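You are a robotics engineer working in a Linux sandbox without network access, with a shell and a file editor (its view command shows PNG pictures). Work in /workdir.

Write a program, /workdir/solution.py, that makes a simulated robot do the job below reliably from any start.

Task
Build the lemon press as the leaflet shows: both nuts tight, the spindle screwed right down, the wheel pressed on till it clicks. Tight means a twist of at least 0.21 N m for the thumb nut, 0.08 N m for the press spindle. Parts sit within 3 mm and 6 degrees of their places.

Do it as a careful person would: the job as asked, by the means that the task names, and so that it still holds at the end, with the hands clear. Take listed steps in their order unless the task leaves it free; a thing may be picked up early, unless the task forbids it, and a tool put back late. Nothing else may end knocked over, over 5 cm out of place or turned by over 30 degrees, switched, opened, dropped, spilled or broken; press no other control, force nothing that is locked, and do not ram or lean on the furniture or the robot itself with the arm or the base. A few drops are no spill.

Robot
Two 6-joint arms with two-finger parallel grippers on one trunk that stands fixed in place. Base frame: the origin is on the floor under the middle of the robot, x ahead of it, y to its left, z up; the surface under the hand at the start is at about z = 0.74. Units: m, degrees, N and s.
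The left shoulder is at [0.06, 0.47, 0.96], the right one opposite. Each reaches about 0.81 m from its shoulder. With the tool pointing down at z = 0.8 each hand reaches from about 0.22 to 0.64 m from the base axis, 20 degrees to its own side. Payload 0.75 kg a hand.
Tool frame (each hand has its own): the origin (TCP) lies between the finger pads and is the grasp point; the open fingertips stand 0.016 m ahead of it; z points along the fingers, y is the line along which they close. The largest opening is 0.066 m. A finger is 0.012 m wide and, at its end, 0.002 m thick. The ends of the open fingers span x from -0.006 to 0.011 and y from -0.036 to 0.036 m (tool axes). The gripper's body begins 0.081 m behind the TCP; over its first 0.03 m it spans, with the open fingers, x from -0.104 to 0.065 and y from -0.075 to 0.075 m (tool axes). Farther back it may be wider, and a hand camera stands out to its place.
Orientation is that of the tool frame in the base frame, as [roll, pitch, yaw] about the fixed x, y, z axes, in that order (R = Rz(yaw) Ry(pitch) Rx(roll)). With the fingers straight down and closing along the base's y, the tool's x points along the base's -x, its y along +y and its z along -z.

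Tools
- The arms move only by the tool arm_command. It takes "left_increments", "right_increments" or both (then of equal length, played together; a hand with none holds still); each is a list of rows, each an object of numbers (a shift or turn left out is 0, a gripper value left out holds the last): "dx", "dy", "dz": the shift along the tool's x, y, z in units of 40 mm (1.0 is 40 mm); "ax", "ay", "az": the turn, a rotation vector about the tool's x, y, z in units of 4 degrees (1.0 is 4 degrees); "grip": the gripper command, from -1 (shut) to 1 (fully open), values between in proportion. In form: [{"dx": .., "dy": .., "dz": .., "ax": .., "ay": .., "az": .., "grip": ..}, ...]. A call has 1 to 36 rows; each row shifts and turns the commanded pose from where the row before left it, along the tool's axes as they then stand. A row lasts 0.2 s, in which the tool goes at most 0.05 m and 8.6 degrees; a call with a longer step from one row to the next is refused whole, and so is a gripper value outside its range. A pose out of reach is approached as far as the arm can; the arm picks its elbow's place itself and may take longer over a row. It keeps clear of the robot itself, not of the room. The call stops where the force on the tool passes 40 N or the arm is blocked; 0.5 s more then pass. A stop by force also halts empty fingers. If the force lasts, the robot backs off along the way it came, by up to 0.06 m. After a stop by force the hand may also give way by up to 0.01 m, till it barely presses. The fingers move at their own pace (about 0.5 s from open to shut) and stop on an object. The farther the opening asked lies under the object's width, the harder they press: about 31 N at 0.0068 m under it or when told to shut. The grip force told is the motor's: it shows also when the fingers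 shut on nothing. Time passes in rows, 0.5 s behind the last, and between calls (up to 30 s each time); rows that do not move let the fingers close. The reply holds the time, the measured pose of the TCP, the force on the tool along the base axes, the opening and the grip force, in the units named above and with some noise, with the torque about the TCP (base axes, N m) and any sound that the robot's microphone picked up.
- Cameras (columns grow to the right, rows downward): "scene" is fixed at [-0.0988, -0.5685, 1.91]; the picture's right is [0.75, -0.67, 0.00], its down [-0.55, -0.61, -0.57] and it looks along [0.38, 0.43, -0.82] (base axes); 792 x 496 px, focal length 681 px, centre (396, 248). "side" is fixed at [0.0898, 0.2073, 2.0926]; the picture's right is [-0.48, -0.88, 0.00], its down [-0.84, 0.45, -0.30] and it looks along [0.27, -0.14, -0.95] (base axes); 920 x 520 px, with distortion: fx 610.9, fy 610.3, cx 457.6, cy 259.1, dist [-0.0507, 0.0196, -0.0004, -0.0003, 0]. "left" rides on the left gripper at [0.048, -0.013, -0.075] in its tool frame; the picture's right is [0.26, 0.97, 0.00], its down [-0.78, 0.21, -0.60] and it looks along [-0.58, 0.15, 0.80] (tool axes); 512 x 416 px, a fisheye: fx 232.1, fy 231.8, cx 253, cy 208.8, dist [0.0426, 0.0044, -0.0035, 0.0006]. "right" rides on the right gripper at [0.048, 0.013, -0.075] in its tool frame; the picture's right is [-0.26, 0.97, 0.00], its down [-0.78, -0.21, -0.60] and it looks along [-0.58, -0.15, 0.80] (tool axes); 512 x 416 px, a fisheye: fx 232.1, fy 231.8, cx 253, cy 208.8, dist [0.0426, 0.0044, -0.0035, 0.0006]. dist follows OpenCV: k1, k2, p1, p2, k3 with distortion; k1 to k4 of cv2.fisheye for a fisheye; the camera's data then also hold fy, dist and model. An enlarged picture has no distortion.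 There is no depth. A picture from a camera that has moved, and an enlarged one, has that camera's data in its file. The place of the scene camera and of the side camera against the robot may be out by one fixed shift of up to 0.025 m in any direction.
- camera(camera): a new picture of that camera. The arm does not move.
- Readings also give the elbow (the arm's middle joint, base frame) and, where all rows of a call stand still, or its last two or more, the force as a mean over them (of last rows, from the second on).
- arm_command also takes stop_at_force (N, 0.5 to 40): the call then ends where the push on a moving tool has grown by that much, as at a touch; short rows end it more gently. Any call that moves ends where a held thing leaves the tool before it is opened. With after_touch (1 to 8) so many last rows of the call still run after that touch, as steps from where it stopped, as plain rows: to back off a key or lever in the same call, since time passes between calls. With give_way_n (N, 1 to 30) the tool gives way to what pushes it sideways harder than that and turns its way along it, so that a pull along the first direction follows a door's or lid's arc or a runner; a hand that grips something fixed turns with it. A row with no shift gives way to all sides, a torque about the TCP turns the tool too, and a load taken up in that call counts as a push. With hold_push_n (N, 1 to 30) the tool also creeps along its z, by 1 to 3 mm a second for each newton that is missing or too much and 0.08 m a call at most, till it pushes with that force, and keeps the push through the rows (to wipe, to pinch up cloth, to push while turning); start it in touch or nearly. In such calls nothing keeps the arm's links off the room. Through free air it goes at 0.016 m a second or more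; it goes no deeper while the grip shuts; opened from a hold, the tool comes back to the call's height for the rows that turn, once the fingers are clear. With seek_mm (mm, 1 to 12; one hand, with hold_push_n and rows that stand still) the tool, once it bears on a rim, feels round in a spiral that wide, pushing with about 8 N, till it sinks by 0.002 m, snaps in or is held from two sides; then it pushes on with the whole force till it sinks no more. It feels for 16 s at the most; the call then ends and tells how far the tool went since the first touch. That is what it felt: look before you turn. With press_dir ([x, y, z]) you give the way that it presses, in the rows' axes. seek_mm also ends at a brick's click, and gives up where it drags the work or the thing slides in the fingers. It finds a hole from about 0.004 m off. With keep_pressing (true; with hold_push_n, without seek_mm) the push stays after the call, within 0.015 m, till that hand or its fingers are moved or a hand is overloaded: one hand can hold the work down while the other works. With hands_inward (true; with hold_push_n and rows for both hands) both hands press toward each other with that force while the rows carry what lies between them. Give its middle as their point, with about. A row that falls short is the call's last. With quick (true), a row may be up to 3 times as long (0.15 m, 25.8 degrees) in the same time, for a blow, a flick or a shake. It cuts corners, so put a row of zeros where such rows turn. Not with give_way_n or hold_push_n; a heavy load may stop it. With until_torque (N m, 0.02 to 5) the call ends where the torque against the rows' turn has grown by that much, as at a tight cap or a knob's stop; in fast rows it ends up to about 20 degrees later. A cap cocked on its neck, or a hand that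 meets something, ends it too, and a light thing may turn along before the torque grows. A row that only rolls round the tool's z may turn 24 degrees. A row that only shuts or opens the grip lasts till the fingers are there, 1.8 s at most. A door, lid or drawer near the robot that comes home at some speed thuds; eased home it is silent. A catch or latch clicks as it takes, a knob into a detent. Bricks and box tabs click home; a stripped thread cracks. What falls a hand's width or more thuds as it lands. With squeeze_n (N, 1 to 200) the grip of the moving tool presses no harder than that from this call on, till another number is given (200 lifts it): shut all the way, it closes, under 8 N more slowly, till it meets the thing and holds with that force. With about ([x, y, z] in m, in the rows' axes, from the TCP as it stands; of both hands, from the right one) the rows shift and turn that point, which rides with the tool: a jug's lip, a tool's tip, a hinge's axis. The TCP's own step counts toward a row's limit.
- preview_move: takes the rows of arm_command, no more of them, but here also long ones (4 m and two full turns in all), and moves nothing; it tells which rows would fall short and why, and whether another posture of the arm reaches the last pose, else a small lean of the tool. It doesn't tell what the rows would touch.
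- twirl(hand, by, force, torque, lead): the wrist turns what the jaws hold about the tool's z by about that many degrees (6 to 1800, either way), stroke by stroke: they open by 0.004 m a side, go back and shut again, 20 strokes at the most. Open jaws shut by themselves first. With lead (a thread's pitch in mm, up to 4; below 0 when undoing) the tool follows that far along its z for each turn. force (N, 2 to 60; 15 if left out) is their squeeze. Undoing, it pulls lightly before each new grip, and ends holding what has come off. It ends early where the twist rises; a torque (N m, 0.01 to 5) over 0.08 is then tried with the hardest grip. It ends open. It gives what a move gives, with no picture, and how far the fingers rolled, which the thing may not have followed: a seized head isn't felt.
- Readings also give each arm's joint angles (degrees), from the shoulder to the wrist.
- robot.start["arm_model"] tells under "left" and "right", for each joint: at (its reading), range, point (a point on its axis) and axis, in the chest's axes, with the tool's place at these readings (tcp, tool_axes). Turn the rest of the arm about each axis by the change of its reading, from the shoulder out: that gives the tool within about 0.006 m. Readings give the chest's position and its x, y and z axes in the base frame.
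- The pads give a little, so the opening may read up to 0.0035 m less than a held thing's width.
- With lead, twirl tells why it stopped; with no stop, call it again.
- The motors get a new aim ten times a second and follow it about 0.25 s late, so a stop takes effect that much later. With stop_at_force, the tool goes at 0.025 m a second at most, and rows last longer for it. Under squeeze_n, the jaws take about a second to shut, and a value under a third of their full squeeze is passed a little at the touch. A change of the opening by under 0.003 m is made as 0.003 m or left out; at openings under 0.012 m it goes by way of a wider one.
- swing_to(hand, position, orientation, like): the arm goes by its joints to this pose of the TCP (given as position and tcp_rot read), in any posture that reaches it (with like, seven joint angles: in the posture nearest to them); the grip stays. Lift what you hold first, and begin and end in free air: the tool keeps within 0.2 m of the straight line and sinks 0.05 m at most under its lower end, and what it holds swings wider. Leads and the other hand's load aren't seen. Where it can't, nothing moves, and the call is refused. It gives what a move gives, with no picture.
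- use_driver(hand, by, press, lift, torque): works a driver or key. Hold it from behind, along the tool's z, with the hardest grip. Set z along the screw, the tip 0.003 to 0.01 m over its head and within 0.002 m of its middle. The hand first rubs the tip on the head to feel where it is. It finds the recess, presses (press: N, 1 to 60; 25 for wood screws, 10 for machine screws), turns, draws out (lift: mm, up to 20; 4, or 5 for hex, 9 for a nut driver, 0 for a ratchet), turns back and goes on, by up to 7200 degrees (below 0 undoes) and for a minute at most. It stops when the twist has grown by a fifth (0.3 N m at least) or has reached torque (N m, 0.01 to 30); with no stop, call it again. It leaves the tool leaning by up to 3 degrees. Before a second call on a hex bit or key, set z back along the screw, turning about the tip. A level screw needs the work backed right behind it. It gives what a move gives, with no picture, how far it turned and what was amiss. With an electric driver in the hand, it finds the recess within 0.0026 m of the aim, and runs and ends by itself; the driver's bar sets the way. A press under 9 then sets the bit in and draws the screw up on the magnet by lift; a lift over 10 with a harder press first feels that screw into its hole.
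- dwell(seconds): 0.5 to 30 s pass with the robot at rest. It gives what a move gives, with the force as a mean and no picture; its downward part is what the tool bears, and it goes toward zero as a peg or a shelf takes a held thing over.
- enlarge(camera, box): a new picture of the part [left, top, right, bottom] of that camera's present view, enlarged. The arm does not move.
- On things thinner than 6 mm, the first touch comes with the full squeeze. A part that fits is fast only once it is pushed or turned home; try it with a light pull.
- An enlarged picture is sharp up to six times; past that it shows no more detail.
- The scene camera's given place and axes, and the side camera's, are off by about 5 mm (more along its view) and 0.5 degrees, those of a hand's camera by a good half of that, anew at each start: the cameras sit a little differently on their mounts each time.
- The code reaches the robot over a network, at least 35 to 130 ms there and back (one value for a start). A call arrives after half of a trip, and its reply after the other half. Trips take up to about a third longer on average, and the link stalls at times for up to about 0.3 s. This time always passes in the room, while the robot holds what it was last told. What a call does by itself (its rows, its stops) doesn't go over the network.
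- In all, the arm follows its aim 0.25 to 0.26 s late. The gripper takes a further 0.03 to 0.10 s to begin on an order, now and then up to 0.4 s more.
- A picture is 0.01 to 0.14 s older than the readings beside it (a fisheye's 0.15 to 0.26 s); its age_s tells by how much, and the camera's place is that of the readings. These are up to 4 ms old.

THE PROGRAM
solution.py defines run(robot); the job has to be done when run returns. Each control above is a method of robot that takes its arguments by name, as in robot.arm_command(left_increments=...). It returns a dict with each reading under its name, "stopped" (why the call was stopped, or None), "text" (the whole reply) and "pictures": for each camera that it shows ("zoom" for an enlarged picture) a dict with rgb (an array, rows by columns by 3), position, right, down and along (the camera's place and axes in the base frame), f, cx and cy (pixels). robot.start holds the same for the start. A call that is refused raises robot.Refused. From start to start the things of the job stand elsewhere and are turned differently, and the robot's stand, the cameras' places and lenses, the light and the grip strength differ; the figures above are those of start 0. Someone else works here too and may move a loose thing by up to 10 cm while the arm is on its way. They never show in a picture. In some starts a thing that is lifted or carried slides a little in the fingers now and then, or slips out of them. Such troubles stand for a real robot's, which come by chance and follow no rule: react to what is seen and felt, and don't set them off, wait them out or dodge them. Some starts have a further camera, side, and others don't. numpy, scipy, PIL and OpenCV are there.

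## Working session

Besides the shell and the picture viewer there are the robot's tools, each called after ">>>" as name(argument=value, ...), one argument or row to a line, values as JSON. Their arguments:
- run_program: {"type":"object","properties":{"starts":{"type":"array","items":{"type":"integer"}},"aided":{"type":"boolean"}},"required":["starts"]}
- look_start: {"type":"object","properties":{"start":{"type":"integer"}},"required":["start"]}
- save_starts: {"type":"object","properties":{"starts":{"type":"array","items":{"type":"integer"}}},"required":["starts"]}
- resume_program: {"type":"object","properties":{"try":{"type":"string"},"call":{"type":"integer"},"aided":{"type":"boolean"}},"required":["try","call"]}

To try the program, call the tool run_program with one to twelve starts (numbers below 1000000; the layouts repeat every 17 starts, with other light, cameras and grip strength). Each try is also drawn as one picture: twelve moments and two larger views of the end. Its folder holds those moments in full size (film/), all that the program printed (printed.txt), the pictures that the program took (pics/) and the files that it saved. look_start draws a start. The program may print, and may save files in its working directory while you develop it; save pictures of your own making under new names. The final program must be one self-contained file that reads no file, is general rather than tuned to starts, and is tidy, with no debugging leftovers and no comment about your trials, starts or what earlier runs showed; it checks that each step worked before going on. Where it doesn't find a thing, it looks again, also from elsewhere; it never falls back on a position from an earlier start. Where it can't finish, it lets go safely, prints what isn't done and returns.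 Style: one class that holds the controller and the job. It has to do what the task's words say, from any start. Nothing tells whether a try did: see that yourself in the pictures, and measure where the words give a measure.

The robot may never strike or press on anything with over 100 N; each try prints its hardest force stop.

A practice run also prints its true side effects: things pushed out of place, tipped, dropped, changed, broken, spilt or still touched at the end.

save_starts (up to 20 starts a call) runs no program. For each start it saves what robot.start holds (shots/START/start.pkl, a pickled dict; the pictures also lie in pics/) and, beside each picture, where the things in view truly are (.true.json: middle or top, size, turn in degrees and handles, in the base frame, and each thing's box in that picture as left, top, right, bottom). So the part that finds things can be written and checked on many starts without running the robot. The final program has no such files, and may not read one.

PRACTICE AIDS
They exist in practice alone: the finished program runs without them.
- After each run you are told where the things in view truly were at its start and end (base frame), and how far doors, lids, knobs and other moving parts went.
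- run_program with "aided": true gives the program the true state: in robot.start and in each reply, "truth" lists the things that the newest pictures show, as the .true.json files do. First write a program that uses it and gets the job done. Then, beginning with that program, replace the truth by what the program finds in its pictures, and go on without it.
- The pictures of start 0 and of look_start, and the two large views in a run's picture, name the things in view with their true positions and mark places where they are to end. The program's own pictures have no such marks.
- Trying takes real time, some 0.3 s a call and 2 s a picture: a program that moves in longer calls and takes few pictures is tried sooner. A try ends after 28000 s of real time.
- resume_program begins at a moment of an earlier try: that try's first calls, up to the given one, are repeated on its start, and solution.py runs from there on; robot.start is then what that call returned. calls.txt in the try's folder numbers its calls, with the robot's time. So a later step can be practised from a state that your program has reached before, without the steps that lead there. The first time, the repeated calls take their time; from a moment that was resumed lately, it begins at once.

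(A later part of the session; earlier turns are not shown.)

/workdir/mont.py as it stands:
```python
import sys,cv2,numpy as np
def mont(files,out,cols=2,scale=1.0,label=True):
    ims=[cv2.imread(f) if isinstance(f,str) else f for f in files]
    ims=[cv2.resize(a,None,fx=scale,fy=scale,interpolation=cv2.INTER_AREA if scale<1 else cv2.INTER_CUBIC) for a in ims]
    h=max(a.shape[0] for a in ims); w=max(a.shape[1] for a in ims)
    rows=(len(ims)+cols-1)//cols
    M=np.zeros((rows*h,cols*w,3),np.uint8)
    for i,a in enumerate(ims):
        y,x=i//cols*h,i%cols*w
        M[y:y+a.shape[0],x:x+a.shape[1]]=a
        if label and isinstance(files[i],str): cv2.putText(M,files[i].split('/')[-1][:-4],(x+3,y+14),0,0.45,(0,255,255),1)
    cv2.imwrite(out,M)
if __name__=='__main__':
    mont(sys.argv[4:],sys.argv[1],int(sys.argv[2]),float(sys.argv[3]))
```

>>> run_program(
  starts=[89,90,91,92,93,94,95,96,97,98],
)

```text
start 89: the program ran to its end; ended at 2515 s after 1500 calls; force stops 0; side effects: none; picture: runs/024_start89/film.png
truly, at the start (base frame, m): press base middle [0.474, 0.135, 0.808], turned -90.0 degrees; juice pan middle [0.476, -0.103, 0.75], turned 92.0 degrees; stave middle [0.353, 0.448, 0.777], turned -65.0 degrees; stave middle [0.367, 0.417, 0.777], turned -65.0 degrees; stave middle [0.382, 0.386, 0.777], turned -65.0 degrees; stave middle [0.396, 0.356, 0.777], turned -65.0 degrees; stave middle [0.411, 0.325, 0.777], turned -65.0 degrees; stave middle [0.4, 0.47, 0.777], turned -65.0 degrees; stave middle [0.414, 0.439, 0.777], turned -65.0 degrees; stave middle [0.429, 0.409, 0.777], turned -65.0 degrees; stave middle [0.443, 0.378, 0.777], turned -65.0 degrees; stave middle [0.458, 0.347, 0.777], turned -65.0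 degrees; spacer tube middle [0.645, -0.156, 0.792], turned -70.0 degrees; spacer tube middle [0.663, -0.208, 0.792], turned -70.0 degrees; hoop middle [0.562, 0.32, 0.747], turned -95.0 degrees; press ram middle [0.576, 0.445, 0.774], turned 66.0 degrees
truly, at the end (base frame, m): press base middle [0.376, 0.042, 0.808], turned -92.0 degrees; juice pan middle [0.363, 0.043, 0.762], turned -92.0 degrees; stave middle [0.408, 0.018, 0.788], turned -128.0 degrees; stave middle [0.387, 0.003, 0.788], turned -164.0 degrees; stave middle [0.363, 0.004, 0.788], turned -20.0 degrees; stave middle [0.343, 0.02, 0.788], turned -56.0 degrees; stave middle [0.336, 0.044, 0.788], turned -92.0 degrees; stave middle [0.345, 0.067, 0.788], turned -128.0 degrees; stave middle [0.365, 0.081, 0.788], turned 16.0 degrees; stave middle [0.39, 0.08, 0.788], turned -21.0 degrees; stave middle [0.409, 0.064, 0.788], turned -56.0 degrees; stave middle [0.417, 0.041, 0.788], turned -92.0 degrees; spacer tube middle [0.378, 0.135, 0.798], turned -36.0 degrees; spacer tube middle [0.372, -0.051, 0.798], turned -47.0 degrees; hoop middle [0.376, 0.042, 0.815], turned -138.0 degrees; press ram middle [0.377, 0.04, 0.802], turned 22.0 degrees
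EXC fit_nuts Trouble('the nut does not come to its stop')
peak MB 272
real 2841 robot 2514.5

start 90: the program ran to its end; ended at 1297 s after 903 calls; force stops 0; side effects: none; picture: runs/024_start90/film.png
truly, at the start (base frame, m): press base middle [0.446, 0.052, 0.808], turned -87.0 degrees; juice pan middle [0.362, -0.186, 0.75], turned -92.0 degrees; stave middle [0.355, 0.379, 0.777], turned -90.0 degrees; stave middle [0.355, 0.345, 0.777], turned -90.0 degrees; stave middle [0.354, 0.311, 0.777], turned -90.0 degrees; stave middle [0.354, 0.277, 0.777], turned -90.0 degrees; stave middle [0.354, 0.243, 0.777], turned -90.0 degrees; stave middle [0.407, 0.379, 0.777], turned -90.0 degrees; stave middle [0.407, 0.345, 0.777], turned -90.0 degrees; stave middle [0.406, 0.311, 0.777], turned -90.0 degrees; stave middle [0.406, 0.277, 0.777], turned -90.0 degrees; stave middle [0.406, 0.243, 0.777], turned -90.0 degrees; spacer tube middle [0.666, -0.169, 0.792], turned -90.0 degrees; spacer tube middle [0.666, -0.224, 0.792], turned -90.0 degrees; hoop middle [0.506, 0.256, 0.747], turned 83.0 degrees; press ram middle [0.567, 0.446, 0.774], turned 46.0 degrees
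truly, at the end (base frame, m): press base middle [0.336, 0.027, 0.808], turned -91.0 degrees; juice pan middle [0.323, 0.028, 0.762], turned -91.0 degrees; stave middle [0.368, 0.003, 0.788], turned -127.0 degrees; stave middle [0.348, -0.011, 0.788], turned -163.0 degrees; stave middle [0.323, -0.011, 0.788], turned -19.0 degrees; stave middle [0.296, 0.028, 0.788], turned -91.0 degrees; stave middle [0.304, 0.051, 0.788], turned -127.0 degrees; stave middle [0.324, 0.066, 0.788], turned -164.0 degrees; stave middle [0.349, 0.065, 0.788], turned -20.0 degrees; stave middle [0.369, 0.05, 0.788], turned -55.0 degrees; stave middle [0.376, 0.026, 0.788], turned -91.0 degrees; spacer tube middle [0.337, 0.12, 0.798], turned -61.0 degrees; spacer tube middle [0.334, -0.066, 0.798], turned -76.0 degrees; hoop middle [0.337, 0.027, 0.815], turned 50.0 degrees; press ram middle [0.336, 0.026, 0.802], turned -15.0 degrees; cross beam middle [0.336, 0.027, 0.854], turned 89.0 degrees
EXC fit_spindle Trouble('the spindle cannot be found')
peak MB 269
real 1470 robot 1297.0

start 91: the program ran to its end; ended at 267 s after 156 calls; force stops 0; side effects: none; picture: runs/024_start91/film.png
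truly, at the start (base frame, m): press base middle [0.513, -0.034, 0.808], turned -87.0 degrees; juice pan middle [0.423, -0.256, 0.75], turned -76.0 degrees; stave middle [0.348, 0.265, 0.777], turned -89.0 degrees; stave middle [0.349, 0.231, 0.777], turned -89.0 degrees; stave middle [0.35, 0.197, 0.777], turned -89.0 degrees; stave middle [0.35, 0.163, 0.777], turned -89.0 degrees; stave middle [0.351, 0.129, 0.777], turned -89.0 degrees; stave middle [0.4, 0.267, 0.777], turned -89.0 degrees; stave middle [0.401, 0.233, 0.777], turned -89.0 degrees; stave middle [0.402, 0.199, 0.777], turned -89.0 degrees; stave middle [0.402, 0.165, 0.777], turned -89.0 degrees; stave middle [0.403, 0.131, 0.777], turned -89.0 degrees; spacer tube middle [0.661, -0.319, 0.792], turned -94.0 degrees; spacer tube middle [0.657, -0.374, 0.792], turned -94.0 degrees; hoop middle [0.532, 0.188, 0.747], turned -63.0 degrees; press ram middle [0.628, 0.332, 0.774], turned -6.0 degrees
truly, at the end (base frame, m): press base middle [0.351, -0.015, 0.808], turned -90.0 degrees; juice pan middle [0.339, -0.014, 0.762], turned -90.0 degrees; stave middle [0.348, 0.265, 0.777], turned -89.0 degrees; stave middle [0.349, 0.231, 0.777], turned -89.0 degrees; stave middle [0.35, 0.197, 0.777], turned -89.0 degrees; stave middle [0.35, 0.163, 0.777], turned -89.0 degrees; stave middle [0.351, 0.129, 0.777], turned -89.0 degrees; stave middle [0.4, 0.267, 0.777], turned -89.0 degrees; stave middle [0.401, 0.233, 0.777], turned -89.0 degrees; stave middle [0.402, 0.199, 0.777], turned -89.0 degrees; stave middle [0.402, 0.165, 0.777], turned -89.0 degrees; stave middle [0.403, 0.131, 0.777], turned -89.0 degrees; spacer tube middle [0.661, -0.319, 0.792], turned -94.0 degrees; spacer tube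 middle [0.657, -0.374, 0.792], turned -94.0 degrees; hoop middle [0.532, 0.188, 0.747], turned -63.0 degrees; press ram middle [0.628, 0.332, 0.774], turned -6.0 degrees
EXC fit_pan Trouble("the base's rods are out of reach")
peak MB 266
real 450 robot 267.3

start 92: the program ran to its end; ended at 1014 s after 647 calls; force stops 0; side effects: none; picture: runs/024_start92/film.png
truly, at the start (base frame, m): press base middle [0.5, 0.007, 0.808], turned -97.0 degrees; juice pan middle [0.376, -0.239, 0.75], turned 91.0 degrees; stave middle [0.375, 0.344, 0.777], turned -88.0 degrees; stave middle [0.376, 0.31, 0.777], turned -88.0 degrees; stave middle [0.378, 0.276, 0.777], turned -88.0 degrees; stave middle [0.379, 0.242, 0.777], turned -88.0 degrees; stave middle [0.38, 0.208, 0.777], turned -88.0 degrees; stave middle [0.427, 0.346, 0.777], turned -88.0 degrees; stave middle [0.428, 0.312, 0.777], turned -88.0 degrees; stave middle [0.43, 0.278, 0.777], turned -88.0 degrees; stave middle [0.431, 0.244, 0.777], turned -88.0 degrees; stave middle [0.432, 0.21, 0.777], turned -88.0 degrees; spacer tube middle [0.71, -0.204, 0.792], turned -104.0 degrees; spacer tube middle [0.697, -0.257, 0.792], turned -104.0 degrees; hoop middle [0.551, 0.238, 0.747], turned -83.0 degrees; press ram middle [0.622, 0.36, 0.774], turned -75.0 degrees
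truly, at the end (base frame, m): press base middle [0.377, 0.041, 0.808], turned -89.0 degrees; juice pan middle [0.364, 0.041, 0.762], turned -89.0 degrees; stave middle [0.41, 0.018, 0.788], turned -126.0 degrees; stave middle [0.39, 0.003, 0.788], turned 19.0 degrees; stave middle [0.365, 0.002, 0.788], turned -18.0 degrees; stave middle [0.345, 0.017, 0.788], turned -53.0 degrees; stave middle [0.337, 0.04, 0.788], turned -89.0 degrees; stave middle [0.345, 0.064, 0.788], turned -126.0 degrees; stave middle [0.364, 0.079, 0.788], turned 19.0 degrees; stave middle [0.389, 0.079, 0.788], turned -18.0 degrees; stave middle [0.409, 0.065, 0.788], turned -53.0 degrees; stave middle [0.417, 0.042, 0.788], turned -89.0 degrees; spacer tube middle [0.376, 0.134, 0.798], turned -59.0 degrees; spacer tube middle [0.384, -0.072, 0.761], turned -85.0 degrees; hoop middle [0.378, 0.041, 0.815], turned -103.0 degrees; press ram middle [0.378, 0.041, 0.802], turned -120.0 degrees
EXC fit_tubes Trouble('the tube cannot be found')
peak MB 275
real 1144 robot 1013.4

start 93: the program ran to its end; ended at 1026 s after 654 calls; force stops 0; side effects: none; picture: runs/024_start93/film.png
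truly, at the start (base frame, m): press base middle [0.461, 0.17, 0.808], turned -105.0 degrees; juice pan middle [0.347, -0.054, 0.75], turned 91.0 degrees; stave middle [0.295, 0.481, 0.777], turned -79.0 degrees; stave middle [0.302, 0.447, 0.777], turned -79.0 degrees; stave middle [0.308, 0.414, 0.777], turned -79.0 degrees; stave middle [0.315, 0.381, 0.777], turned -79.0 degrees; stave middle [0.321, 0.347, 0.777], turned -79.0 degrees; stave middle [0.346, 0.491, 0.777], turned -79.0 degrees; stave middle [0.353, 0.457, 0.777], turned -79.0 degrees; stave middle [0.359, 0.424, 0.777], turned -79.0 degrees; stave middle [0.366, 0.391, 0.777], turned -79.0 degrees; stave middle [0.372, 0.357, 0.777], turned -79.0 degrees; spacer tube middle [0.601, -0.063, 0.792], turned -86.0 degrees; spacer tube middle [0.605, -0.118, 0.792], turned -86.0 degrees; hoop middle [0.491, 0.394, 0.747], turned -77.0 degrees; press ram middle [0.573, 0.518, 0.774], turned -55.0 degrees
truly, at the end (base frame, m): press base middle [0.328, 0.021, 0.808], turned -92.0 degrees; juice pan middle [0.316, 0.022, 0.762], turned -92.0 degrees; stave middle [0.361, -0.004, 0.788], turned -128.0 degrees; stave middle [0.34, -0.018, 0.788], turned -164.0 degrees; stave middle [0.315, -0.016, 0.788], turned -20.0 degrees; stave middle [0.296, -0.001, 0.788], turned -56.0 degrees; stave middle [0.29, 0.023, 0.788], turned -93.0 degrees; stave middle [0.298, 0.046, 0.788], turned -128.0 degrees; stave middle [0.318, 0.06, 0.788], turned -164.0 degrees; stave middle [0.342, 0.059, 0.788], turned -20.0 degrees; stave middle [0.362, 0.043, 0.788], turned -56.0 degrees; stave middle [0.369, 0.02, 0.788], turned -92.0 degrees; spacer tube middle [0.481, 0.045, 0.792], turned -27.0 degrees; spacer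 tube middle [0.524, 0.011, 0.792], turned -36.0 degrees; hoop middle [0.329, 0.02, 0.816], turned -129.0 degrees; press ram middle [0.33, 0.02, 0.802], turned -117.0 degrees
EXC fit_tubes Trouble('the tube cannot be found')
peak MB 271
real 1160 robot 1025.8

start 94: the program ran to its end; ended at 849 s after 587 calls; force stops 0; side effects: none; picture: runs/024_start94/film.png
truly, at the start (base frame, m): press base middle [0.45, 0.054, 0.808], turned -88.0 degrees; juice pan middle [0.365, -0.183, 0.75], turned -89.0 degrees; stave middle [0.317, 0.382, 0.777], turned -95.0 degrees; stave middle [0.314, 0.349, 0.777], turned -95.0 degrees; stave middle [0.31, 0.315, 0.777], turned -95.0 degrees; stave middle [0.307, 0.281, 0.777], turned -95.0 degrees; stave middle [0.304, 0.247, 0.777], turned -95.0 degrees; stave middle [0.368, 0.378, 0.777], turned -95.0 degrees; stave middle [0.365, 0.344, 0.777], turned -95.0 degrees; stave middle [0.362, 0.31, 0.777], turned -95.0 degrees; stave middle [0.359, 0.276, 0.777], turned -95.0 degrees; stave middle [0.356, 0.242, 0.777], turned -95.0 degrees; spacer tube middle [0.631, -0.181, 0.792], turned -70.0 degrees; spacer tube middle [0.65, -0.233, 0.792], turned -70.0 degrees; hoop middle [0.502, 0.294, 0.747], turned 75.0 degrees; press ram middle [0.544, 0.431, 0.774], turned -117.0 degrees
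truly, at the end (base frame, m): press base middle [0.331, 0.03, 0.808], turned -91.0 degrees; juice pan middle [0.319, 0.03, 0.762], turned -91.0 degrees; stave middle [0.364, 0.006, 0.788], turned -128.0 degrees; stave middle [0.343, -0.008, 0.788], turned -164.0 degrees; stave middle [0.319, -0.006, 0.788], turned -19.0 degrees; stave middle [0.299, 0.007, 0.788], turned -56.0 degrees; stave middle [0.292, 0.03, 0.788], turned -92.0 degrees; stave middle [0.3, 0.054, 0.788], turned -128.0 degrees; stave middle [0.32, 0.068, 0.788], turned -164.0 degrees; stave middle [0.345, 0.067, 0.788], turned -19.0 degrees; stave middle [0.363, 0.051, 0.788], turned -55.0 degrees; stave middle [0.372, 0.029, 0.788], turned -92.0 degrees; spacer tube middle [0.333, 0.123, 0.798], turned -32.0 degrees; spacer tube middle [0.329, -0.062, 0.798], turned -46.0 degrees; hoop middle [0.331, 0.031, 0.816], turned 43.0 degrees; press ram middle [0.331, 0.03, 0.802], turned -163.0 degrees
EXC fit_beam Trouble('the beam cannot be found')
peak MB 277
real 1018 robot 848.5

start 95: the program ran to its end; ended at 1295 s after 868 calls; force stops 0; side effects: none; picture: runs/024_start95/film.png
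truly, at the start (base frame, m): press base middle [0.469, -0.024, 0.808], turned -85.0 degrees; juice pan middle [0.363, -0.296, 0.75], turned -9.0 degrees; stave middle [0.302, 0.31, 0.777], turned -88.0 degrees; stave middle [0.303, 0.276, 0.777], turned -88.0 degrees; stave middle [0.304, 0.242, 0.777], turned -88.0 degrees; stave middle [0.305, 0.208, 0.777], turned -88.0 degrees; stave middle [0.307, 0.174, 0.777], turned -88.0 degrees; stave middle [0.354, 0.312, 0.777], turned -88.0 degrees; stave middle [0.355, 0.278, 0.777], turned -88.0 degrees; stave middle [0.356, 0.244, 0.777], turned -88.0 degrees; stave middle [0.357, 0.21, 0.777], turned -88.0 degrees; stave middle [0.359, 0.176, 0.777], turned -88.0 degrees; spacer tube middle [0.595, -0.249, 0.792], turned -90.0 degrees; spacer tube middle [0.594, -0.304, 0.792], turned -90.0 degrees; hoop middle [0.5, 0.178, 0.747], turned -103.0 degrees; press ram middle [0.671, 0.284, 0.774], turned 153.0 degrees
truly, at the end (base frame, m): press base middle [0.328, 0.005, 0.808], turned -89.0 degrees; juice pan middle [0.314, 0.006, 0.762], turned -89.0 degrees; stave middle [0.36, -0.017, 0.788], turned -125.0 degrees; stave middle [0.34, -0.032, 0.788], turned 19.0 degrees; stave middle [0.316, -0.032, 0.788], turned -17.0 degrees; stave middle [0.296, -0.018, 0.788], turned -53.0 degrees; stave middle [0.288, 0.006, 0.788], turned -89.0 degrees; stave middle [0.295, 0.029, 0.788], turned -125.0 degrees; stave middle [0.315, 0.043, 0.788], turned 19.0 degrees; stave middle [0.34, 0.044, 0.788], turned -16.0 degrees; stave middle [0.359, 0.03, 0.788], turned -53.0 degrees; stave middle [0.367, 0.007, 0.788], turned -89.0 degrees; spacer tube middle [0.327, 0.099, 0.798], turned -59.0 degrees; spacer tube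 middle [0.329, -0.087, 0.798], turned -45.0 degrees; hoop middle [0.328, 0.005, 0.815], turned -116.0 degrees; press ram middle [0.327, 0.006, 0.802], turned 49.0 degrees
EXC fit_spindle Trouble('the fingers missed the spindle')
peak MB 287
real 1438 robot 1295.4

start 96: the program ran to its end; ended at 888 s after 575 calls; force stops 0; side effects: none; picture: runs/024_start96/film.png
truly, at the start (base frame, m): press base middle [0.497, 0.09, 0.808], turned -90.0 degrees; juice pan middle [0.428, -0.115, 0.75], turned -89.0 degrees; stave middle [0.412, 0.43, 0.777], turned -89.0 degrees; stave middle [0.412, 0.396, 0.777], turned -89.0 degrees; stave middle [0.413, 0.362, 0.777], turned -89.0 degrees; stave middle [0.413, 0.328, 0.777], turned -89.0 degrees; stave middle [0.414, 0.294, 0.777], turned -89.0 degrees; stave middle [0.464, 0.431, 0.777], turned -89.0 degrees; stave middle [0.464, 0.397, 0.777], turned -89.0 degrees; stave middle [0.465, 0.363, 0.777], turned -89.0 degrees; stave middle [0.465, 0.329, 0.777], turned -89.0 degrees; stave middle [0.466, 0.295, 0.777], turned -89.0 degrees; spacer tube middle [0.625, -0.129, 0.792], turned -91.0 degrees; spacer tube middle [0.623, -0.184, 0.792], turned -91.0 degrees; hoop middle [0.556, 0.317, 0.747], turned -89.0 degrees; press ram middle [0.561, 0.481, 0.774], turned 103.0 degrees
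truly, at the end (base frame, m): press base middle [0.378, 0.091, 0.808], turned -89.0 degrees; juice pan middle [0.365, 0.091, 0.762], turned -89.0 degrees; stave middle [0.408, 0.069, 0.788], turned -125.0 degrees; stave middle [0.391, 0.053, 0.788], turned -161.0 degrees; stave middle [0.366, 0.053, 0.788], turned -16.0 degrees; stave middle [0.346, 0.066, 0.788], turned -53.0 degrees; stave middle [0.338, 0.09, 0.788], turned -89.0 degrees; stave middle [0.345, 0.114, 0.788], turned -125.0 degrees; stave middle [0.365, 0.126, 0.788], turned -161.0 degrees; stave middle [0.389, 0.129, 0.788], turned -17.0 degrees; stave middle [0.409, 0.115, 0.788], turned -54.0 degrees; stave middle [0.416, 0.092, 0.788], turned -89.0 degrees; spacer tube middle [0.625, -0.129, 0.792], turned -91.0 degrees; spacer tube middle [0.623, -0.184, 0.792], turned -91.0 degrees; hoop middle [0.399, 0.108, 0.801], turned -100.0 degrees; press ram middle [0.561, 0.481, 0.774], turned 103.0 degrees
EXC fit_hoop Trouble('the hoop cannot be found')
peak MB 272
real 1241 robot 888.3

start 97: the program ran to its end; ended at 938 s after 596 calls; force stops 0; side effects: none; picture: runs/024_start97/film.png
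truly, at the start (base frame, m): press base middle [0.471, 0.072, 0.808], turned -100.0 degrees; juice pan middle [0.367, -0.226, 0.75], turned -104.0 degrees; stave middle [0.337, 0.378, 0.777], turned -90.0 degrees; stave middle [0.337, 0.344, 0.777], turned -90.0 degrees; stave middle [0.337, 0.31, 0.777], turned -90.0 degrees; stave middle [0.337, 0.276, 0.777], turned -90.0 degrees; stave middle [0.337, 0.242, 0.777], turned -90.0 degrees; stave middle [0.389, 0.378, 0.777], turned -90.0 degrees; stave middle [0.389, 0.344, 0.777], turned -90.0 degrees; stave middle [0.389, 0.31, 0.777], turned -90.0 degrees; stave middle [0.389, 0.276, 0.777], turned -90.0 degrees; stave middle [0.389, 0.242, 0.777], turned -90.0 degrees; spacer tube middle [0.678, -0.172, 0.792], turned -115.0 degrees; spacer tube middle [0.655, -0.222, 0.792], turned -115.0 degrees; hoop middle [0.505, 0.287, 0.747], turned 96.0 degrees; press ram middle [0.434, 0.451, 0.774], turned 93.0 degrees
truly, at the end (base frame, m): press base middle [0.336, 0.014, 0.808], turned -91.0 degrees; juice pan middle [0.324, 0.013, 0.762], turned -92.0 degrees; stave middle [0.369, -0.012, 0.788], turned -128.0 degrees; stave middle [0.348, -0.025, 0.788], turned -164.0 degrees; stave middle [0.323, -0.024, 0.788], turned -20.0 degrees; stave middle [0.304, -0.01, 0.788], turned -56.0 degrees; stave middle [0.297, 0.014, 0.788], turned -92.0 degrees; stave middle [0.305, 0.038, 0.788], turned -128.0 degrees; stave middle [0.325, 0.052, 0.788], turned -164.0 degrees; stave middle [0.35, 0.051, 0.788], turned -20.0 degrees; stave middle [0.37, 0.035, 0.788], turned -56.0 degrees; stave middle [0.377, 0.012, 0.788], turned -91.0 degrees; spacer tube middle [0.339, 0.106, 0.798], turned -77.0 degrees; spacer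 tube middle [0.547, -0.206, 0.749], turned -5.0 degrees; hoop middle [0.337, 0.013, 0.816], turned 64.0 degrees; press ram middle [0.337, 0.012, 0.802], turned 30.0 degrees
solution.py:2290: UserWarning: Gimbal lock detected. Setting third angle to zero since it is not possible to uniquely determine all angles.
  if not head and not(quiet and r is None): log(' '*DEPTH[0]+f'[{len(s.robot.rec)-1}]',name,*[brief(x) for x in a if isinstance(x,Record) and hasattr(x,'kind')],'->',brief(r) if not isinstance(r,dict) else '',extra(s,a,pre) if extra else '',f'cpu{dt:.1f}' if dt>.6 else '')
EXC fit_tubes Trouble("the tube lies out of the hands' reach")
peak MB 267
real 1122 robot 937.5

start 98: the program ran to its end; ended at 852 s after 551 calls; force stops 0; side effects: none; picture: runs/024_start98/film.png
truly, at the start (base frame, m): press base middle [0.454, 0.119, 0.808], turned -88.0 degrees; juice pan middle [0.368, -0.1, 0.75], turned -96.0 degrees; stave middle [0.305, 0.417, 0.777], turned -85.0 degrees; stave middle [0.308, 0.383, 0.777], turned -85.0 degrees; stave middle [0.311, 0.349, 0.777], turned -85.0 degrees; stave middle [0.315, 0.315, 0.777], turned -85.0 degrees; stave middle [0.318, 0.281, 0.777], turned -85.0 degrees; stave middle [0.357, 0.421, 0.777], turned -85.0 degrees; stave middle [0.36, 0.388, 0.777], turned -85.0 degrees; stave middle [0.363, 0.354, 0.777], turned -85.0 degrees; stave middle [0.366, 0.32, 0.777], turned -85.0 degrees; stave middle [0.37, 0.286, 0.777], turned -85.0 degrees; spacer tube middle [0.609, -0.101, 0.792], turned -89.0 degrees; spacer tube middle [0.61, -0.156, 0.792], turned -89.0 degrees; hoop middle [0.501, 0.319, 0.747], turned -100.0 degrees; press ram middle [0.534, 0.443, 0.774], turned -85.0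 degrees
truly, at the end (base frame, m): press base middle [0.328, 0.016, 0.808], turned -93.0 degrees; juice pan middle [0.316, 0.017, 0.762], turned -93.0 degrees; stave middle [0.36, -0.01, 0.788], turned -129.0 degrees; stave middle [0.339, -0.022, 0.788], turned -165.0 degrees; stave middle [0.314, -0.021, 0.788], turned -21.0 degrees; stave middle [0.295, -0.006, 0.788], turned -57.0 degrees; stave middle [0.289, 0.018, 0.788], turned -93.0 degrees; stave middle [0.298, 0.041, 0.788], turned -129.0 degrees; stave middle [0.318, 0.054, 0.788], turned -166.0 degrees; stave middle [0.343, 0.053, 0.788], turned -21.0 degrees; stave middle [0.362, 0.038, 0.788], turned -57.0 degrees; stave middle [0.369, 0.014, 0.788], turned -93.0 degrees; spacer tube middle [0.332, 0.109, 0.798], turned -48.0 degrees; spacer tube middle [0.54, -0.155, 0.749], turned -6.0 degrees; hoop middle [0.329, 0.015, 0.815], turned -144.0 degrees; press ram middle [0.329, 0.015, 0.802], turned -148.0 degrees
EXC fit_tubes Trouble("the tube lies out of the hands' reach")
peak MB 268
real 1034 robot 852.2
```

```bash
cd /workdir; for s in 89 90 91 92 93 94 95 96 97 98; do echo "== $s"; grep -E "DROP|TROUBLE|find_anyhow|=====" runs/024_start$s/log.txt | grep -v "^=====" | cut -c1-170 | sed 's/^ *//' | head -n 26; done
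```

```text
== 89
DROPS {'rng': Generator(PCG64) at 0x7FF007F6F680, 'nut': [0], 'ram': [0], 'stave': [8], 'hoop': [0]}
DROP nut
TROUBLE travel the arm was stopped: injected drop
[51] find_anyhow nut -> True [322.8 178.6 740.   14.8   0.    0. ] cpu1.6
DROP stave
TROUBLE travel the arm was stopped: injected drop
[431] find_anyhow stave -> True [525.9 214.5 744.4 -84.1   0.   90. ] cpu1.6
DROP hoop
TROUBLE travel the arm was stopped: injected drop
[517] find_anyhow hoop -> True [564.6 316.3 740.    0.1   0.    0. ] 
TROUBLE pick the arm was stopped: stopped in row 5 (left hand): the held thing left the tool; the commanded pose is now the measured one
[561] find_anyhow ram -> True [575.5 440.1 740.    0.    0.    0. ] cpu3.1
DROP ram
TROUBLE travel the arm was stopped: injected drop
[578] find_anyhow ram -> True [567.7 442.4 740.    0.3   0.    0. ] cpu3.4
TROUBLE close_in the tube has been moved
TROUBLE screw_home the nut is not tight
TROUBLE take_thread the fingers missed the nut
TROUBLE take_thread the fingers missed the nut
TROUBLE take_thread the fingers missed the nut
TROUBLE screw_home the nut does not come to its stop
TROUBLE screw_home the nut does not come to its stop
TROUBLE screw_home the nut does not come to its stop
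TROUBLE screw_home the nut does not come to its stop
TROUBLE screw_home the nut does not come to its stop
== 90
DROPS {'rng': Generator(PCG64) at 0x7F4D2EF63680, 'stave': [1], 'beam': [0], 'nut': [1], 'spindle': [1]}
DROP nut
TROUBLE travel the arm was stopped: injected drop
[77] find_anyhow nut -> True [327.  -82.5 740.  -22.4   0.    0. ] cpu1.3
DROP stave
TROUBLE travel the arm was stopped: injected drop
[190] find_anyhow stave -> True [419.1 157.8 744.4 163.4   0.   90. ] cpu1.1
DROP beam
TROUBLE travel the arm was stopped: injected drop
[560] find_anyhow beam -> True [ 525.4 -392.8  740.   165.5    0.     0. ] cpu0.8
DROP spindle
TROUBLE travel the arm was stopped: injected drop
[847] find_anyhow spindle -> False [    0.     0. -5000.     0.     0.     0.] cpu3.1
[877] find_anyhow spindle -> False [    0.     0. -5000.     0.     0.     0.] cpu12.7
[903] find_anyhow spindle -> False [    0.     0. -5000.     0.     0.     0.] cpu10.9
TROUBLE search the spindle cannot be found
== 91
DROPS {'rng': Generator(PCG64) at 0x7F7800D67680, 'beam': [0], 'hoop': [0], 'wheel': [0], 'nut': [0]}
DROP nut
TROUBLE travel the arm was stopped: injected drop
[54] find_anyhow nut -> True [382.4  56.6 740.    5.7   0.    0. ] cpu1.4
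TROUBLE draw_base_near the base's rods are out of reach
TROUBLE draw_base_near the base's rods are out of reach
TROUBLE draw_base_near the base's rods are out of reach
TROUBLE draw_base_near the base's rods are out of reach
TROUBLE draw_base_near the base's rods are out of reach
TROUBLE draw_base_near the base's rods are out of reach
TROUBLE draw_base_near the base's rods are out of reach
TROUBLE draw_base_near the base's rods are out of reach
TROUBLE draw_base_near the base's rods are out of reach
== 92
DROPS {'rng': Generator(PCG64) at 0x7FEC0BB67680, 'beam': [0], 'stave': [1], 'tube': [1], 'hoop': [0]}
TROUBLE close_in the nut is not where it was
[41] find_anyhow nut -> True [379.1  -8.2 740.    0.    0.    0. ] cpu1.0
DROP stave
TROUBLE travel the arm was stopped: injected drop
[188] find_anyhow stave -> False [    0.     0. -5000.     0.     0.     0.] cpu3.4
[218] find_anyhow stave -> True [435.5 218.2 823.2  96.3   0.3 179.8] cpu16.9
DROP hoop
TROUBLE travel the arm was stopped: injected drop
[466] find_anyhow hoop -> True [497.3 200.4 747.9  94.1  -1.   10.6] cpu3.6
TROUBLE travel the arm was stopped: stopped in row 7 (left hand): the held thing left the tool; the commanded pose is now the measured one
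[483] find_anyhow hoop -> True [432.6 149.9 763.3 178.7  -2.2   9. ] cpu2.2
DROP tube
TROUBLE travel the arm was stopped: injected drop
[590] find_anyhow tube -> False [    0.     0. -5000.     0.     0.     0.] cpu3.2
[621] find_anyhow tube -> False [    0.     0. -5000.     0.     0.     0.] cpu13.9
[647] find_anyhow tube -> False [    0.     0. -5000.     0.     0.     0.] cpu13.7
TROUBLE search the tube cannot be found
== 93
DROPS {'rng': Generator(PCG64) at 0x7F1486767680, 'tube': [0], 'hoop': [0], 'nut': [1], 'beam': [0]}
DROP nut
TROUBLE travel the arm was stopped: injected drop
[75] find_anyhow nut -> True [303.7  90.8 740.  -17.8   0.    0. ] cpu1.3
DROP hoop
TROUBLE travel the arm was stopped: injected drop
[521] find_anyhow hoop -> True [493.  357.  740.  -16.6   0.    0. ] 
DROP tube
TROUBLE travel the arm was stopped: injected drop
[599] find_anyhow tube -> False [    0.     0. -5000.     0.     0.     0.] cpu3.6
[628] find_anyhow tube -> False [    0.     0. -5000.     0.     0.     0.] cpu18.1
[654] find_anyhow tube -> False [    0.     0. -5000.     0.     0.     0.] cpu13.6
TROUBLE search the tube cannot be found
== 94
DROPS {'rng': Generator(PCG64) at 0x7FCCC14A7680, 'wheel': [0], 'nut': [1], 'stave': [4], 'beam': [0]}
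DROP nut
TROUBLE travel the arm was stopped: injected drop
[75] find_anyhow nut -> True [290.1 -57.4 740.   -9.7   0.    0. ] cpu1.5
DROP stave
TROUBLE travel the arm was stopped: injected drop
DROP beam
TROUBLE travel the arm was stopped: injected drop
[532] find_anyhow beam -> False [    0.     0. -5000.     0.     0.     0.] cpu1.4
[561] find_anyhow beam -> False [    0.     0. -5000.     0.     0.     0.] cpu9.7
[587] find_anyhow beam -> False [    0.     0. -5000.     0.     0.     0.] cpu6.8
TROUBLE search the beam cannot be found
== 95
DROPS {'rng': Generator(PCG64) at 0x7F7B2C2F3680, 'spindle': [0], 'beam': [0], 'stave': [6], 'nut': [2]}
DROP stave
TROUBLE travel the arm was stopped: injected drop
DROP beam
TROUBLE travel the arm was stopped: injected drop
[518] find_anyhow beam -> True [ 458.6 -152.1  740.    87.8    0.     0. ] cpu1.0
DROP nut
TROUBLE travel the arm was stopped: injected drop
[558] find_anyhow nut -> True [437.4 264.4 740.   19.7   0.    0. ] cpu1.2
TROUBLE close_in the nut is not where it was
[566] find_anyhow nut -> True [412.  212.  740.   19.7   0.    0. ] cpu1.4
DROP spindle
TROUBLE travel the arm was stopped: injected drop
TROUBLE close_in the spindle is not where it was
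TROUBLE close_in the spindle is not where it was
TROUBLE close_in the spindle is not where it was
TROUBLE close_in the spindle is not where it was
TROUBLE close_in the spindle is not where it was
TROUBLE close_in the fingers missed the spindle
TROUBLE close_in the fingers missed the spindle
TROUBLE close_in the fingers missed the spindle
== 96
DROPS {'rng': Generator(PCG64) at 0x7FC9D90F7680, 'spindle': [1], 'hoop': [0], 'stave': [2], 'wheel': [0]}
TROUBLE travel the arm was stopped: stopped in row 4 (left hand): the held thing left the tool; the commanded pose is now the measured one
[52] find_anyhow nut -> True [327.5 178.9 740.    6.2   0.    0. ] cpu0.8
DROP stave
TROUBLE travel the arm was stopped: injected drop
[230] find_anyhow stave -> True [ 378.9  158.7  774.6  -57.     0.7 -110.3] cpu3.5
TROUBLE set_aside the stave lies out of the hands' reach
TROUBLE set_aside no hand can take the stave where it belongs
TROUBLE close_in the stave is not where it was
[275] find_anyhow stave -> True [ 326.  -132.3  744.4    0.3    0.    90. ] cpu0.9
DROP hoop
TROUBLE travel the arm was stopped: injected drop
[519] find_anyhow hoop -> False [    0.     0. -5000.     0.     0.     0.] cpu1.5
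[549] find_anyhow hoop -> False [    0.     0. -5000.     0.     0.     0.] cpu7.0
[575] find_anyhow hoop -> False [    0.     0. -5000.     0.     0.     0.] cpu6.0
TROUBLE search the hoop cannot be found
== 97
DROPS {'rng': Generator(PCG64) at 0x7F54964FB680, 'tube': [1], 'stave': [1], 'nut': [2], 'ram': [0]}
DROP stave
TROUBLE travel the arm was stopped: injected drop
[197] find_anyhow stave -> False [    0.     0. -5000.     0.     0.     0.] cpu4.1
[227] find_anyhow stave -> True [402.6 191.3 740.  -77.6   0.    0. ] cpu15.1
DROP ram
TROUBLE travel the arm was stopped: injected drop
[481] find_anyhow ram -> True [421.9 160.1 740.  -54.8   0.    0. ] cpu3.3
TROUBLE close_in the tube has been moved
DROP tube
TROUBLE travel the arm was stopped: injected drop
[560] find_anyhow tube -> True [ 550.  -160.9  749.   -95.3   90.     0. ] cpu1.6
TROUBLE set_aside the tube lies out of the hands' reach
TROUBLE set_aside the tube lies out of the hands' reach
TROUBLE set_aside the tube lies out of the hands' reach
TROUBLE set_aside the tube lies out of the hands' reach
TROUBLE set_aside the tube lies out of the hands' reach
TROUBLE set_aside the tube lies out of the hands' reach
TROUBLE set_aside the tube lies out of the hands' reach
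== 98
DROPS {'rng': Generator(PCG64) at 0x7F49A54EB680, 'hoop': [0], 'stave': [3], 'tube': [1], 'wheel': [0]}
DROP stave
TROUBLE travel the arm was stopped: injected drop
DROP hoop
TROUBLE travel the arm was stopped: injected drop
[415] find_anyhow hoop -> True [485.3 223.6 740.  -11.8   0.    0. ] 
DROP tube
TROUBLE travel the arm was stopped: injected drop
[509] find_anyhow tube -> True [ 529.3 -205.5  747.6  140.2   86.7   55.7] cpu4.0
TROUBLE set_aside the tube lies out of the hands' reach
TROUBLE set_aside the tube lies out of the hands' reach
TROUBLE set_aside the tube lies out of the hands' reach
TROUBLE set_aside the tube lies out of the hands' reach
TROUBLE set_aside the tube lies out of the hands' reach
TROUBLE set_aside the tube lies out of the hands' reach
TROUBLE set_aside the tube lies out of the hands' reach
TROUBLE set_aside the tube lies out of the hands' reach
```

```bash
cd /workdir && awk '/===== fit_nuts/{p=1} p' runs/024_start89/log.txt | cut -c1-150 | grep -vE "set_grip|travel" | head -n 110
```

```text
===== fit_nuts 695 t 1012.2 real 1161 cpu 146
[695] plan nut -> <left cost 0.45 tilt 0/0 twirl>  
[695 t1012]> pick L nut .
 [697 t1018]> close_in L nut .
  [699] confirm nut -> True [ 0.7 -0.4  0.4 -0.1 -0.1  0. ] [0.69, [0.95, 0.78, 0.68], 0.69] 
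  [701] confirm nut -> True [ 0.4  0.3  0.2 -0.  -0.   0. ] [0.73, [0.95, 0.72, 0.63], 0.69] 
  [701] settle L -> None miss [ 1.1 -0.2  1.7] n0 
  [702] settle L -> None miss [ 0.  -0.1  1.4] n0 
 [705] confirm nut -> True [-0.3 -0.1 -0.3 -0.2  0.6  0. ] [0.74, [0.93, 0.7, 0.57], 0.72, 0.74, 0.78] 
[705] plan nut -> <left cost 0.16 tilt 0/1 twirl>  
[707] confirm nut -> True [-0.2 -0.3 -0.4 -0.5  0.5  0. ] [0.89, [0.76, 0.64, 0.0]] 
[707] confirm base -> True [ 0.5 -0.2  0.1  0.  -0.   0. ] [0.69, [0.79, 0.73, 0.6], 0.69] 
[707] confirm beam -> True [ 0.3  0.4 -0.2 -0.1  0.   0. ] [0.95, [0.91, 0.86, 0.26]] 
[707 t1032]> start_thread L . [-93.    0.  123.8 105.    0.    0. ]
 [709] confirm nut -> True [-0.  -0.  -0.3 -0.2  0.1 -0. ] [0.82, [0.9, 0.77, 0.64]] 
 [709] confirm base -> True [ 0.   0.2  0.6  0.  -0.1 -0. ] [0.82, [0.59, 0.77, 0.36]] 
 [709] confirm beam -> True [-0.   0.1 -0.2 -0.1  0.  -0. ] [0.69, [0.47, 0.76, 0.1]] 
 [709 t1040]> line_up L . [-93.    0.  123.8 -63.5   0.    0. ] (0,0)
  [711] confirm nut -> True [-0.  -0.2 -0.3 -0.5  0.1 -0. ] [0.86, [0.88, 0.71, 0.61]] 
  [711] confirm base -> True [-0.3  0.1  0.2  0.  -0.   0. ] [0.78, [0.58, 0.76, 0.33]] 
  [711] confirm beam -> True [-0.   0.  -0.1  0.   0.  -0. ] [0.71, [0.47, 0.73, 0.09]] 
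  [715] settle L -> None miss [-0.2  1.1 -0.3] n4 
 [717] lower L -> 2.67 miss [ 0.4 -0.3  2.7] n2 
 [717 t1049]> line_up L . [-93.    0.  123.8 -63.5   0.    0. ] (0,0)
  [719] confirm nut -> True [ 0.  -0.1 -0.2 -0.4 -0.1 -0. ] [0.8, [0.89, 0.68, 0.61]] 
  [719] confirm base -> True [ 0.2 -0.2  0.3  0.  -0.  -0. ] [0.81, [0.59, 0.79, 0.34]] 
  [719] confirm beam -> True [-0.  -0.1 -0.1  0.   0.  -0. ] [0.75, [0.45, 0.74, 0.08]] 
  [723] settle L -> None miss [ 0.2 -0.1  0.9] n4 
 [724] lower L -> 0.79 miss [ 0.  -0.3  0.8] n1 
 [725] confirm nut -> True [ 0.1  0.1  0.1  0.  -0.1  0. ] [0.9, [0.79, 0.7, 0.55]] 
 [726] lower L -> 0.87 miss [ 0.  -0.5  0.9] n1 
 [728] confirm nut -> True [ 0.1 -0.4  0.  -1.1 -0.5 -0. ] [1.0, [0.77, 0.8, 0.0]] 
[730 t1062]> screw_home nut .
 [732] confirm base -> True [ 0.   0.5 -0.1  0.  -0.   0.1] [0.67, [0.53, 0.77, 0.27], 0.73] 
 [732] confirm nut -> True [ 0.5 -0.5 -3.3  0.1  0.1  0.1] [0.69, [0.81, 0.72, 0.49]] 
 [735] settle L -> None miss [-0.2  0.2 -1. ] n3 
 [736] take_thread L nut -> None z 122.6 tcp [ 0.  -0.9 17.1] 
 [737] stroke L -> 0.13 wound 289 
 [741] confirm base -> True [ 0.   0.4  0.5  0.1 -0.   0. ] [0.79, [0.53, 0.83, 0.27]] 
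 [741] confirm nut -> True [ 0.2 -0.1 -1.2  0.   0.   0. ] [0.61, [0.76, 0.76, 0.51]] 
 [743] settle L -> None miss [-0.  -0.2  0.5] n2 
 [744] take_thread L nut -> None z 121.3 tcp [ 0.1  0.1 18.9] 
 [745] stroke L -> 0.06 wound 2 
 [746] stroke L -> 0.01 wound 4 
 [747] stroke L -> 0.03 wound 6 
 [748] stroke L -> 0.07 wound 8 
 [749] stroke L -> 0.05 wound 10 
 [750] stroke L -> 0.05 wound 12 
 [751] stroke L -> 0.07 wound 14 
 [752] stroke L -> 0.04 wound 16 
 [753] stroke L -> 0.06 wound 17 
 [754] stroke L -> 0.04 wound 19 
 [755] stroke L -> 0.03 wound 22 
 [756] stroke L -> 0.06 wound 23 
 [757] stroke L -> 0.07 wound 26 
 TROUBLE screw_home the nut is not tight
[759 t1102]> recover
[759 t1102]> screw_home nut .
 [761] confirm base -> True [ 0.1  0.1  0.1  0.  -0.  -0. ] [0.81, [0.53, 0.83, 0.26]] 
 [761] confirm nut -> True [ 0.2  0.1  0.3 -0.   0.   0. ] [0.57, [0.82, 0.73, 0.57]] 
 [761] settle L -> None miss [-0.  -0.1 -1.3] n0 
 TROUBLE take_thread the fingers missed the nut
[765 t1109]> recover
[765 t1109]> screw_home nut .
 [765 t1109]> close_in L nut .
  [768] confirm base -> True [-0.5 -0.3  0.4  0.   0.  -0.1] [0.8, [0.59, 0.75, 0.35]] 
  [768] confirm nut -> True [ 0.2 -0.   0.  -0.   0.   0. ] [0.67, [0.9, 0.84, 0.52]] 
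  [770] confirm base -> True [ 0.1  0.3  0.2  0.  -0.  -0.1] [0.82, [0.56, 0.8, 0.31]] 
  [770] confirm nut -> True [ 0.2 -0.1  0.2 -0.   0.   0. ] [0.77, [0.85, 0.77, 0.49]] 
  [770] settle L -> None miss [ 1.5 -0.3  0.8] n0 
  [774] settle L -> None miss [0.7 0.1 0.3] n3 
 [778] confirm base -> True [-0.1  0.2 -0.2 -0.   0.   0.1] [0.79, [0.54, 0.82, 0.27]] 
 [778] confirm nut -> True [ 0.1  0.1  0.2 -0.   0.1 -0. ] [0.71, [0.71, 0.76, 0.54]] 
 [782] settle L -> None miss [-0.1  0.7  1.7] n4 
 [783] take_thread L nut -> None z 121.6 tcp [-1.9 -1.2 20.9] cpu0.9
 [784] stroke L -> 0.05 wound 289 
 [787] confirm base -> True [-0.5  0.2  0.   0.   0.1  0. ] [0.8, [0.55, 0.84, 0.28]] 
 [787] confirm nut -> True [ 0.   0.3  1.5 -0.   0.  -0. ] [0.75, [0.69, 0.7, 0.59]] 
 [788] settle L -> None miss [ 0.1 -0.3  0.3] n1 
 [789] take_thread L nut -> None z 123.0 tcp [ 0.2 -0.  19. ] 
 [790] stroke L -> 0 wound 289 
 [793] confirm base -> True [-0.6 -0.   0.   0.   0.1  0.1] [0.73, [0.55, 0.85, 0.26], 0.71] 
 [793] confirm nut -> True [ 0.1  0.2 -0.4 -0.   0.  -0. ] [0.67, [0.7, 0.71, 0.56]] 
 [797] settle L -> None miss [-0.8 -0.7  0.1] n4 
 [798] take_thread L nut -> None z 122.7 tcp [ 0.5 -0.6 18.7] 
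 [799] stroke L -> 0.02 wound 289 
 [803] confirm base -> True [-0.  -0.1  0.3  0.   0.   0. ] [0.8, [0.59, 0.77, 0.26]] 
 [803] confirm nut -> True [ 0.1 -0.   0.7 -0.   0.   0. ] [0.7, [0.76, 0.71, 0.55]] 
 [807] settle L -> None miss [-0.8  0.8 -0. ] n4 
 [808] take_thread L nut -> None z 123.3 tcp [-0.3  0.1 19.1] 
 [809] stroke L -> 0.00 wound 289 
 [812] confirm base -> True [-0.3 -0.1 -0.   0.   0.   0. ] [0.76, [0.54, 0.84, 0.3]] 
 [812] confirm nut -> True [ 0.   0.1 -0.7 -0.   0.  -0. ] [0.72, [0.75, 0.76, 0.6]] 
 [815] settle L -> None miss [ 0.3 -0.2 -0.7] n3 
 TROUBLE take_thread the fingers missed the nut
[819 t1198]> recover
[819 t1198]> screw_home nut .
 [819 t1198]> close_in L nut .
  [822] confirm base -> True [-0.  -0.4  0.7  0.  -0.  -0.2] [0.81, [0.58, 0.78, 0.37]] 
  [822] confirm nut -> True [ 0.2  0.1  0.1 -0.   0.  -0. ] [0.66, [0.95, 0.79, 0.57]] 
  [824] confirm base -> True [-0.1 -0.3 -0.1 -0.   0.  -0. ] [0.81, [0.55, 0.77, 0.33]] 
  [824] confirm nut -> True [ 0.2  0.1  0.1 -0.   0.  -0. ] [0.72, [0.86, 0.75, 0.57]] 
  [824] settle L -> None miss [-0.2  0.2  2.6] n0 
  [829] settle L -> None miss [0.6 0.1 0.8] n4 
 [833] confirm base -> True [-0.2  0.1  0.1  0.   0.   0.1] [0.79, [0.53, 0.84, 0.27]] 
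 [833] confirm nut -> True [ 0.1  0.2 -0.2 -0.   0.  -0. ] [0.79, [0.72, 0.75, 0.6]] 
 [837] settle L -> None miss [-0.3  0.6  1.5] n4 
 [838] take_thread L nut -> None z 122.4 tcp [-1.9 -0.3 20.8] cpu0.8
 [839] stroke L -> 0 wound 289 
 [842] confirm base -> True [-0.4 -0.4  0.1 -0.   0.   0. ] [0.79, [0.55, 0.85, 0.28]] 
```

```bash
cd /workdir && sed -n 1,60p runs/024_start89/log.txt | grep -vE "set_grip|travel" | cut -c1-150 | sed -n 14,50p; cat show.py | head -30; python3 show.py 024_start89 47 49 51 699 701 705 -n 3
```

```text
 [32] find nut -> 2.24 [349.9 -68.8 740.   -0.    0.    0. ] cpu0.8
===== fit_pan 32 t 48.7 real 254 cpu 49
[32 t49]> draw_base_near
 [32] plan_base -> # 1 
 [32 t49]> set_aside nut . #
  [32] plan nut -> <left cost 0.02 tilt 0/0 shift>  
  [32] plan nut -> <left cost 0.02 tilt 0/0 twirl>  
  [32] plan nut -> <left cost 0.02 tilt 0/0 twirl>  
  [32 t49]> pick L nut .
   [33 t83]> close_in L nut .
    [35] confirm nut -> True [ 1.1 -0.2 -0.  -0.  -0.1  0. ] [0.95, [0.98, 0.91, 0.8]] 
    [37] confirm nut -> True [-0.1 -0.  -0.1  0.   0.  -0. ] [0.9, [0.98, 0.9, 0.74]] 
    [37] settle L -> None miss [ 0.8 -1.1  2.9] n0 
    [39] settle L -> None miss [-0.5  0.   0.1] n1 
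   [42] confirm nut -> True [ 0.3  0.1  0.3  0.   0.  -0. ] [0.94, [0.97, 0.9, 0.65]] 
  [42] plan nut -> <left cost 0.01 tilt 1/0 twirl>  
DROP nut
INJECT row 5 of 11
[43 t97]> recover
 [44 t97]> search nut
  [44 t97]> look_round [346.7 279.  770. ]
  [51] confirm nut -> False [0. 0. 0. 0. 0. 0.] [0.0, 0.0] 
  [51] confirm nut -> False [0. 0. 0. 0. 0. 0.] [0.0, 0.0] 
  [51] confirm nut -> False [0. 0. 0. 0. 0. 0.] [0.0, 0.0] 
# show.py run call... [-c x0,y0,x1,y1] [-o] : montage of looks with believed edges overlay
import sys,pickle,numpy as np,cv2
from mont import mont
run=sys.argv[1]; rec=pickle.load(open(f'runs/{run}/rec.pkl','rb')); A=sys.argv[2:]; crop=None; over=False; cols=4; sc=1
if '-c' in A: i=A.index('-c'); crop=list(map(int,A[i+1].split(','))); del A[i:i+2]
if '-s' in A: i=A.index('-s'); sc=float(A[i+1]); del A[i:i+2]
if '-n' in A: i=A.index('-n'); cols=int(A[i+1]); del A[i:i+2]
if '-o' in A: A.remove('-o'); over=True
if over:
    from core import *
    b=PressBuilder(Record(start=dict(rec[0])))
ims=[]
for a in A:
    lo,hi=(map(int,a.split('-')) if '-' in a else (int(a),int(a)))
    for k in range(lo,min(hi+1,len(rec))):
        for c,p in rec[k]['pictures'].items():
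            rgb=cv2.imdecode(p['rgb'],1); im=cv2.resize(rgb[...,::-1],None,fx=sc,fy=sc,interpolation=cv2.INTER_CUBIC); im=np.clip(255*(im/255.)**.75,0,255).astype(np.uint8)
            if over and 'belief' in rec[k]:
                B=rec[k]['belief']; cam=[T for kd,T in B if kd=='camera'][c=='right']
                for (kd,T),body in zip(B,b.bodies):
                    if body.shape is None or kd=='palm': continue
                    Q=place_points(invert(cam)@T,body.shape.points); Q=Q[unit(Q)[:,2]>.1]
                    for u in (b.project(p,Q)+.5)*sc-.5: cv2.circle(im,(int(u[0]*16),int(u[1]*16)),10,(255,0,255),-1,cv2.LINE_AA,4)
            if crop: im=im[int(crop[1]*sc):int(crop[3]*sc),int(crop[0]*sc):int(crop[2]*sc)].copy()
            cv2.putText(im,f'{k}{c[0]}',(3,16),0,.55,(0,255,255),2); ims.append(im)
mont(ims,'v/a.png',cols,1)
```

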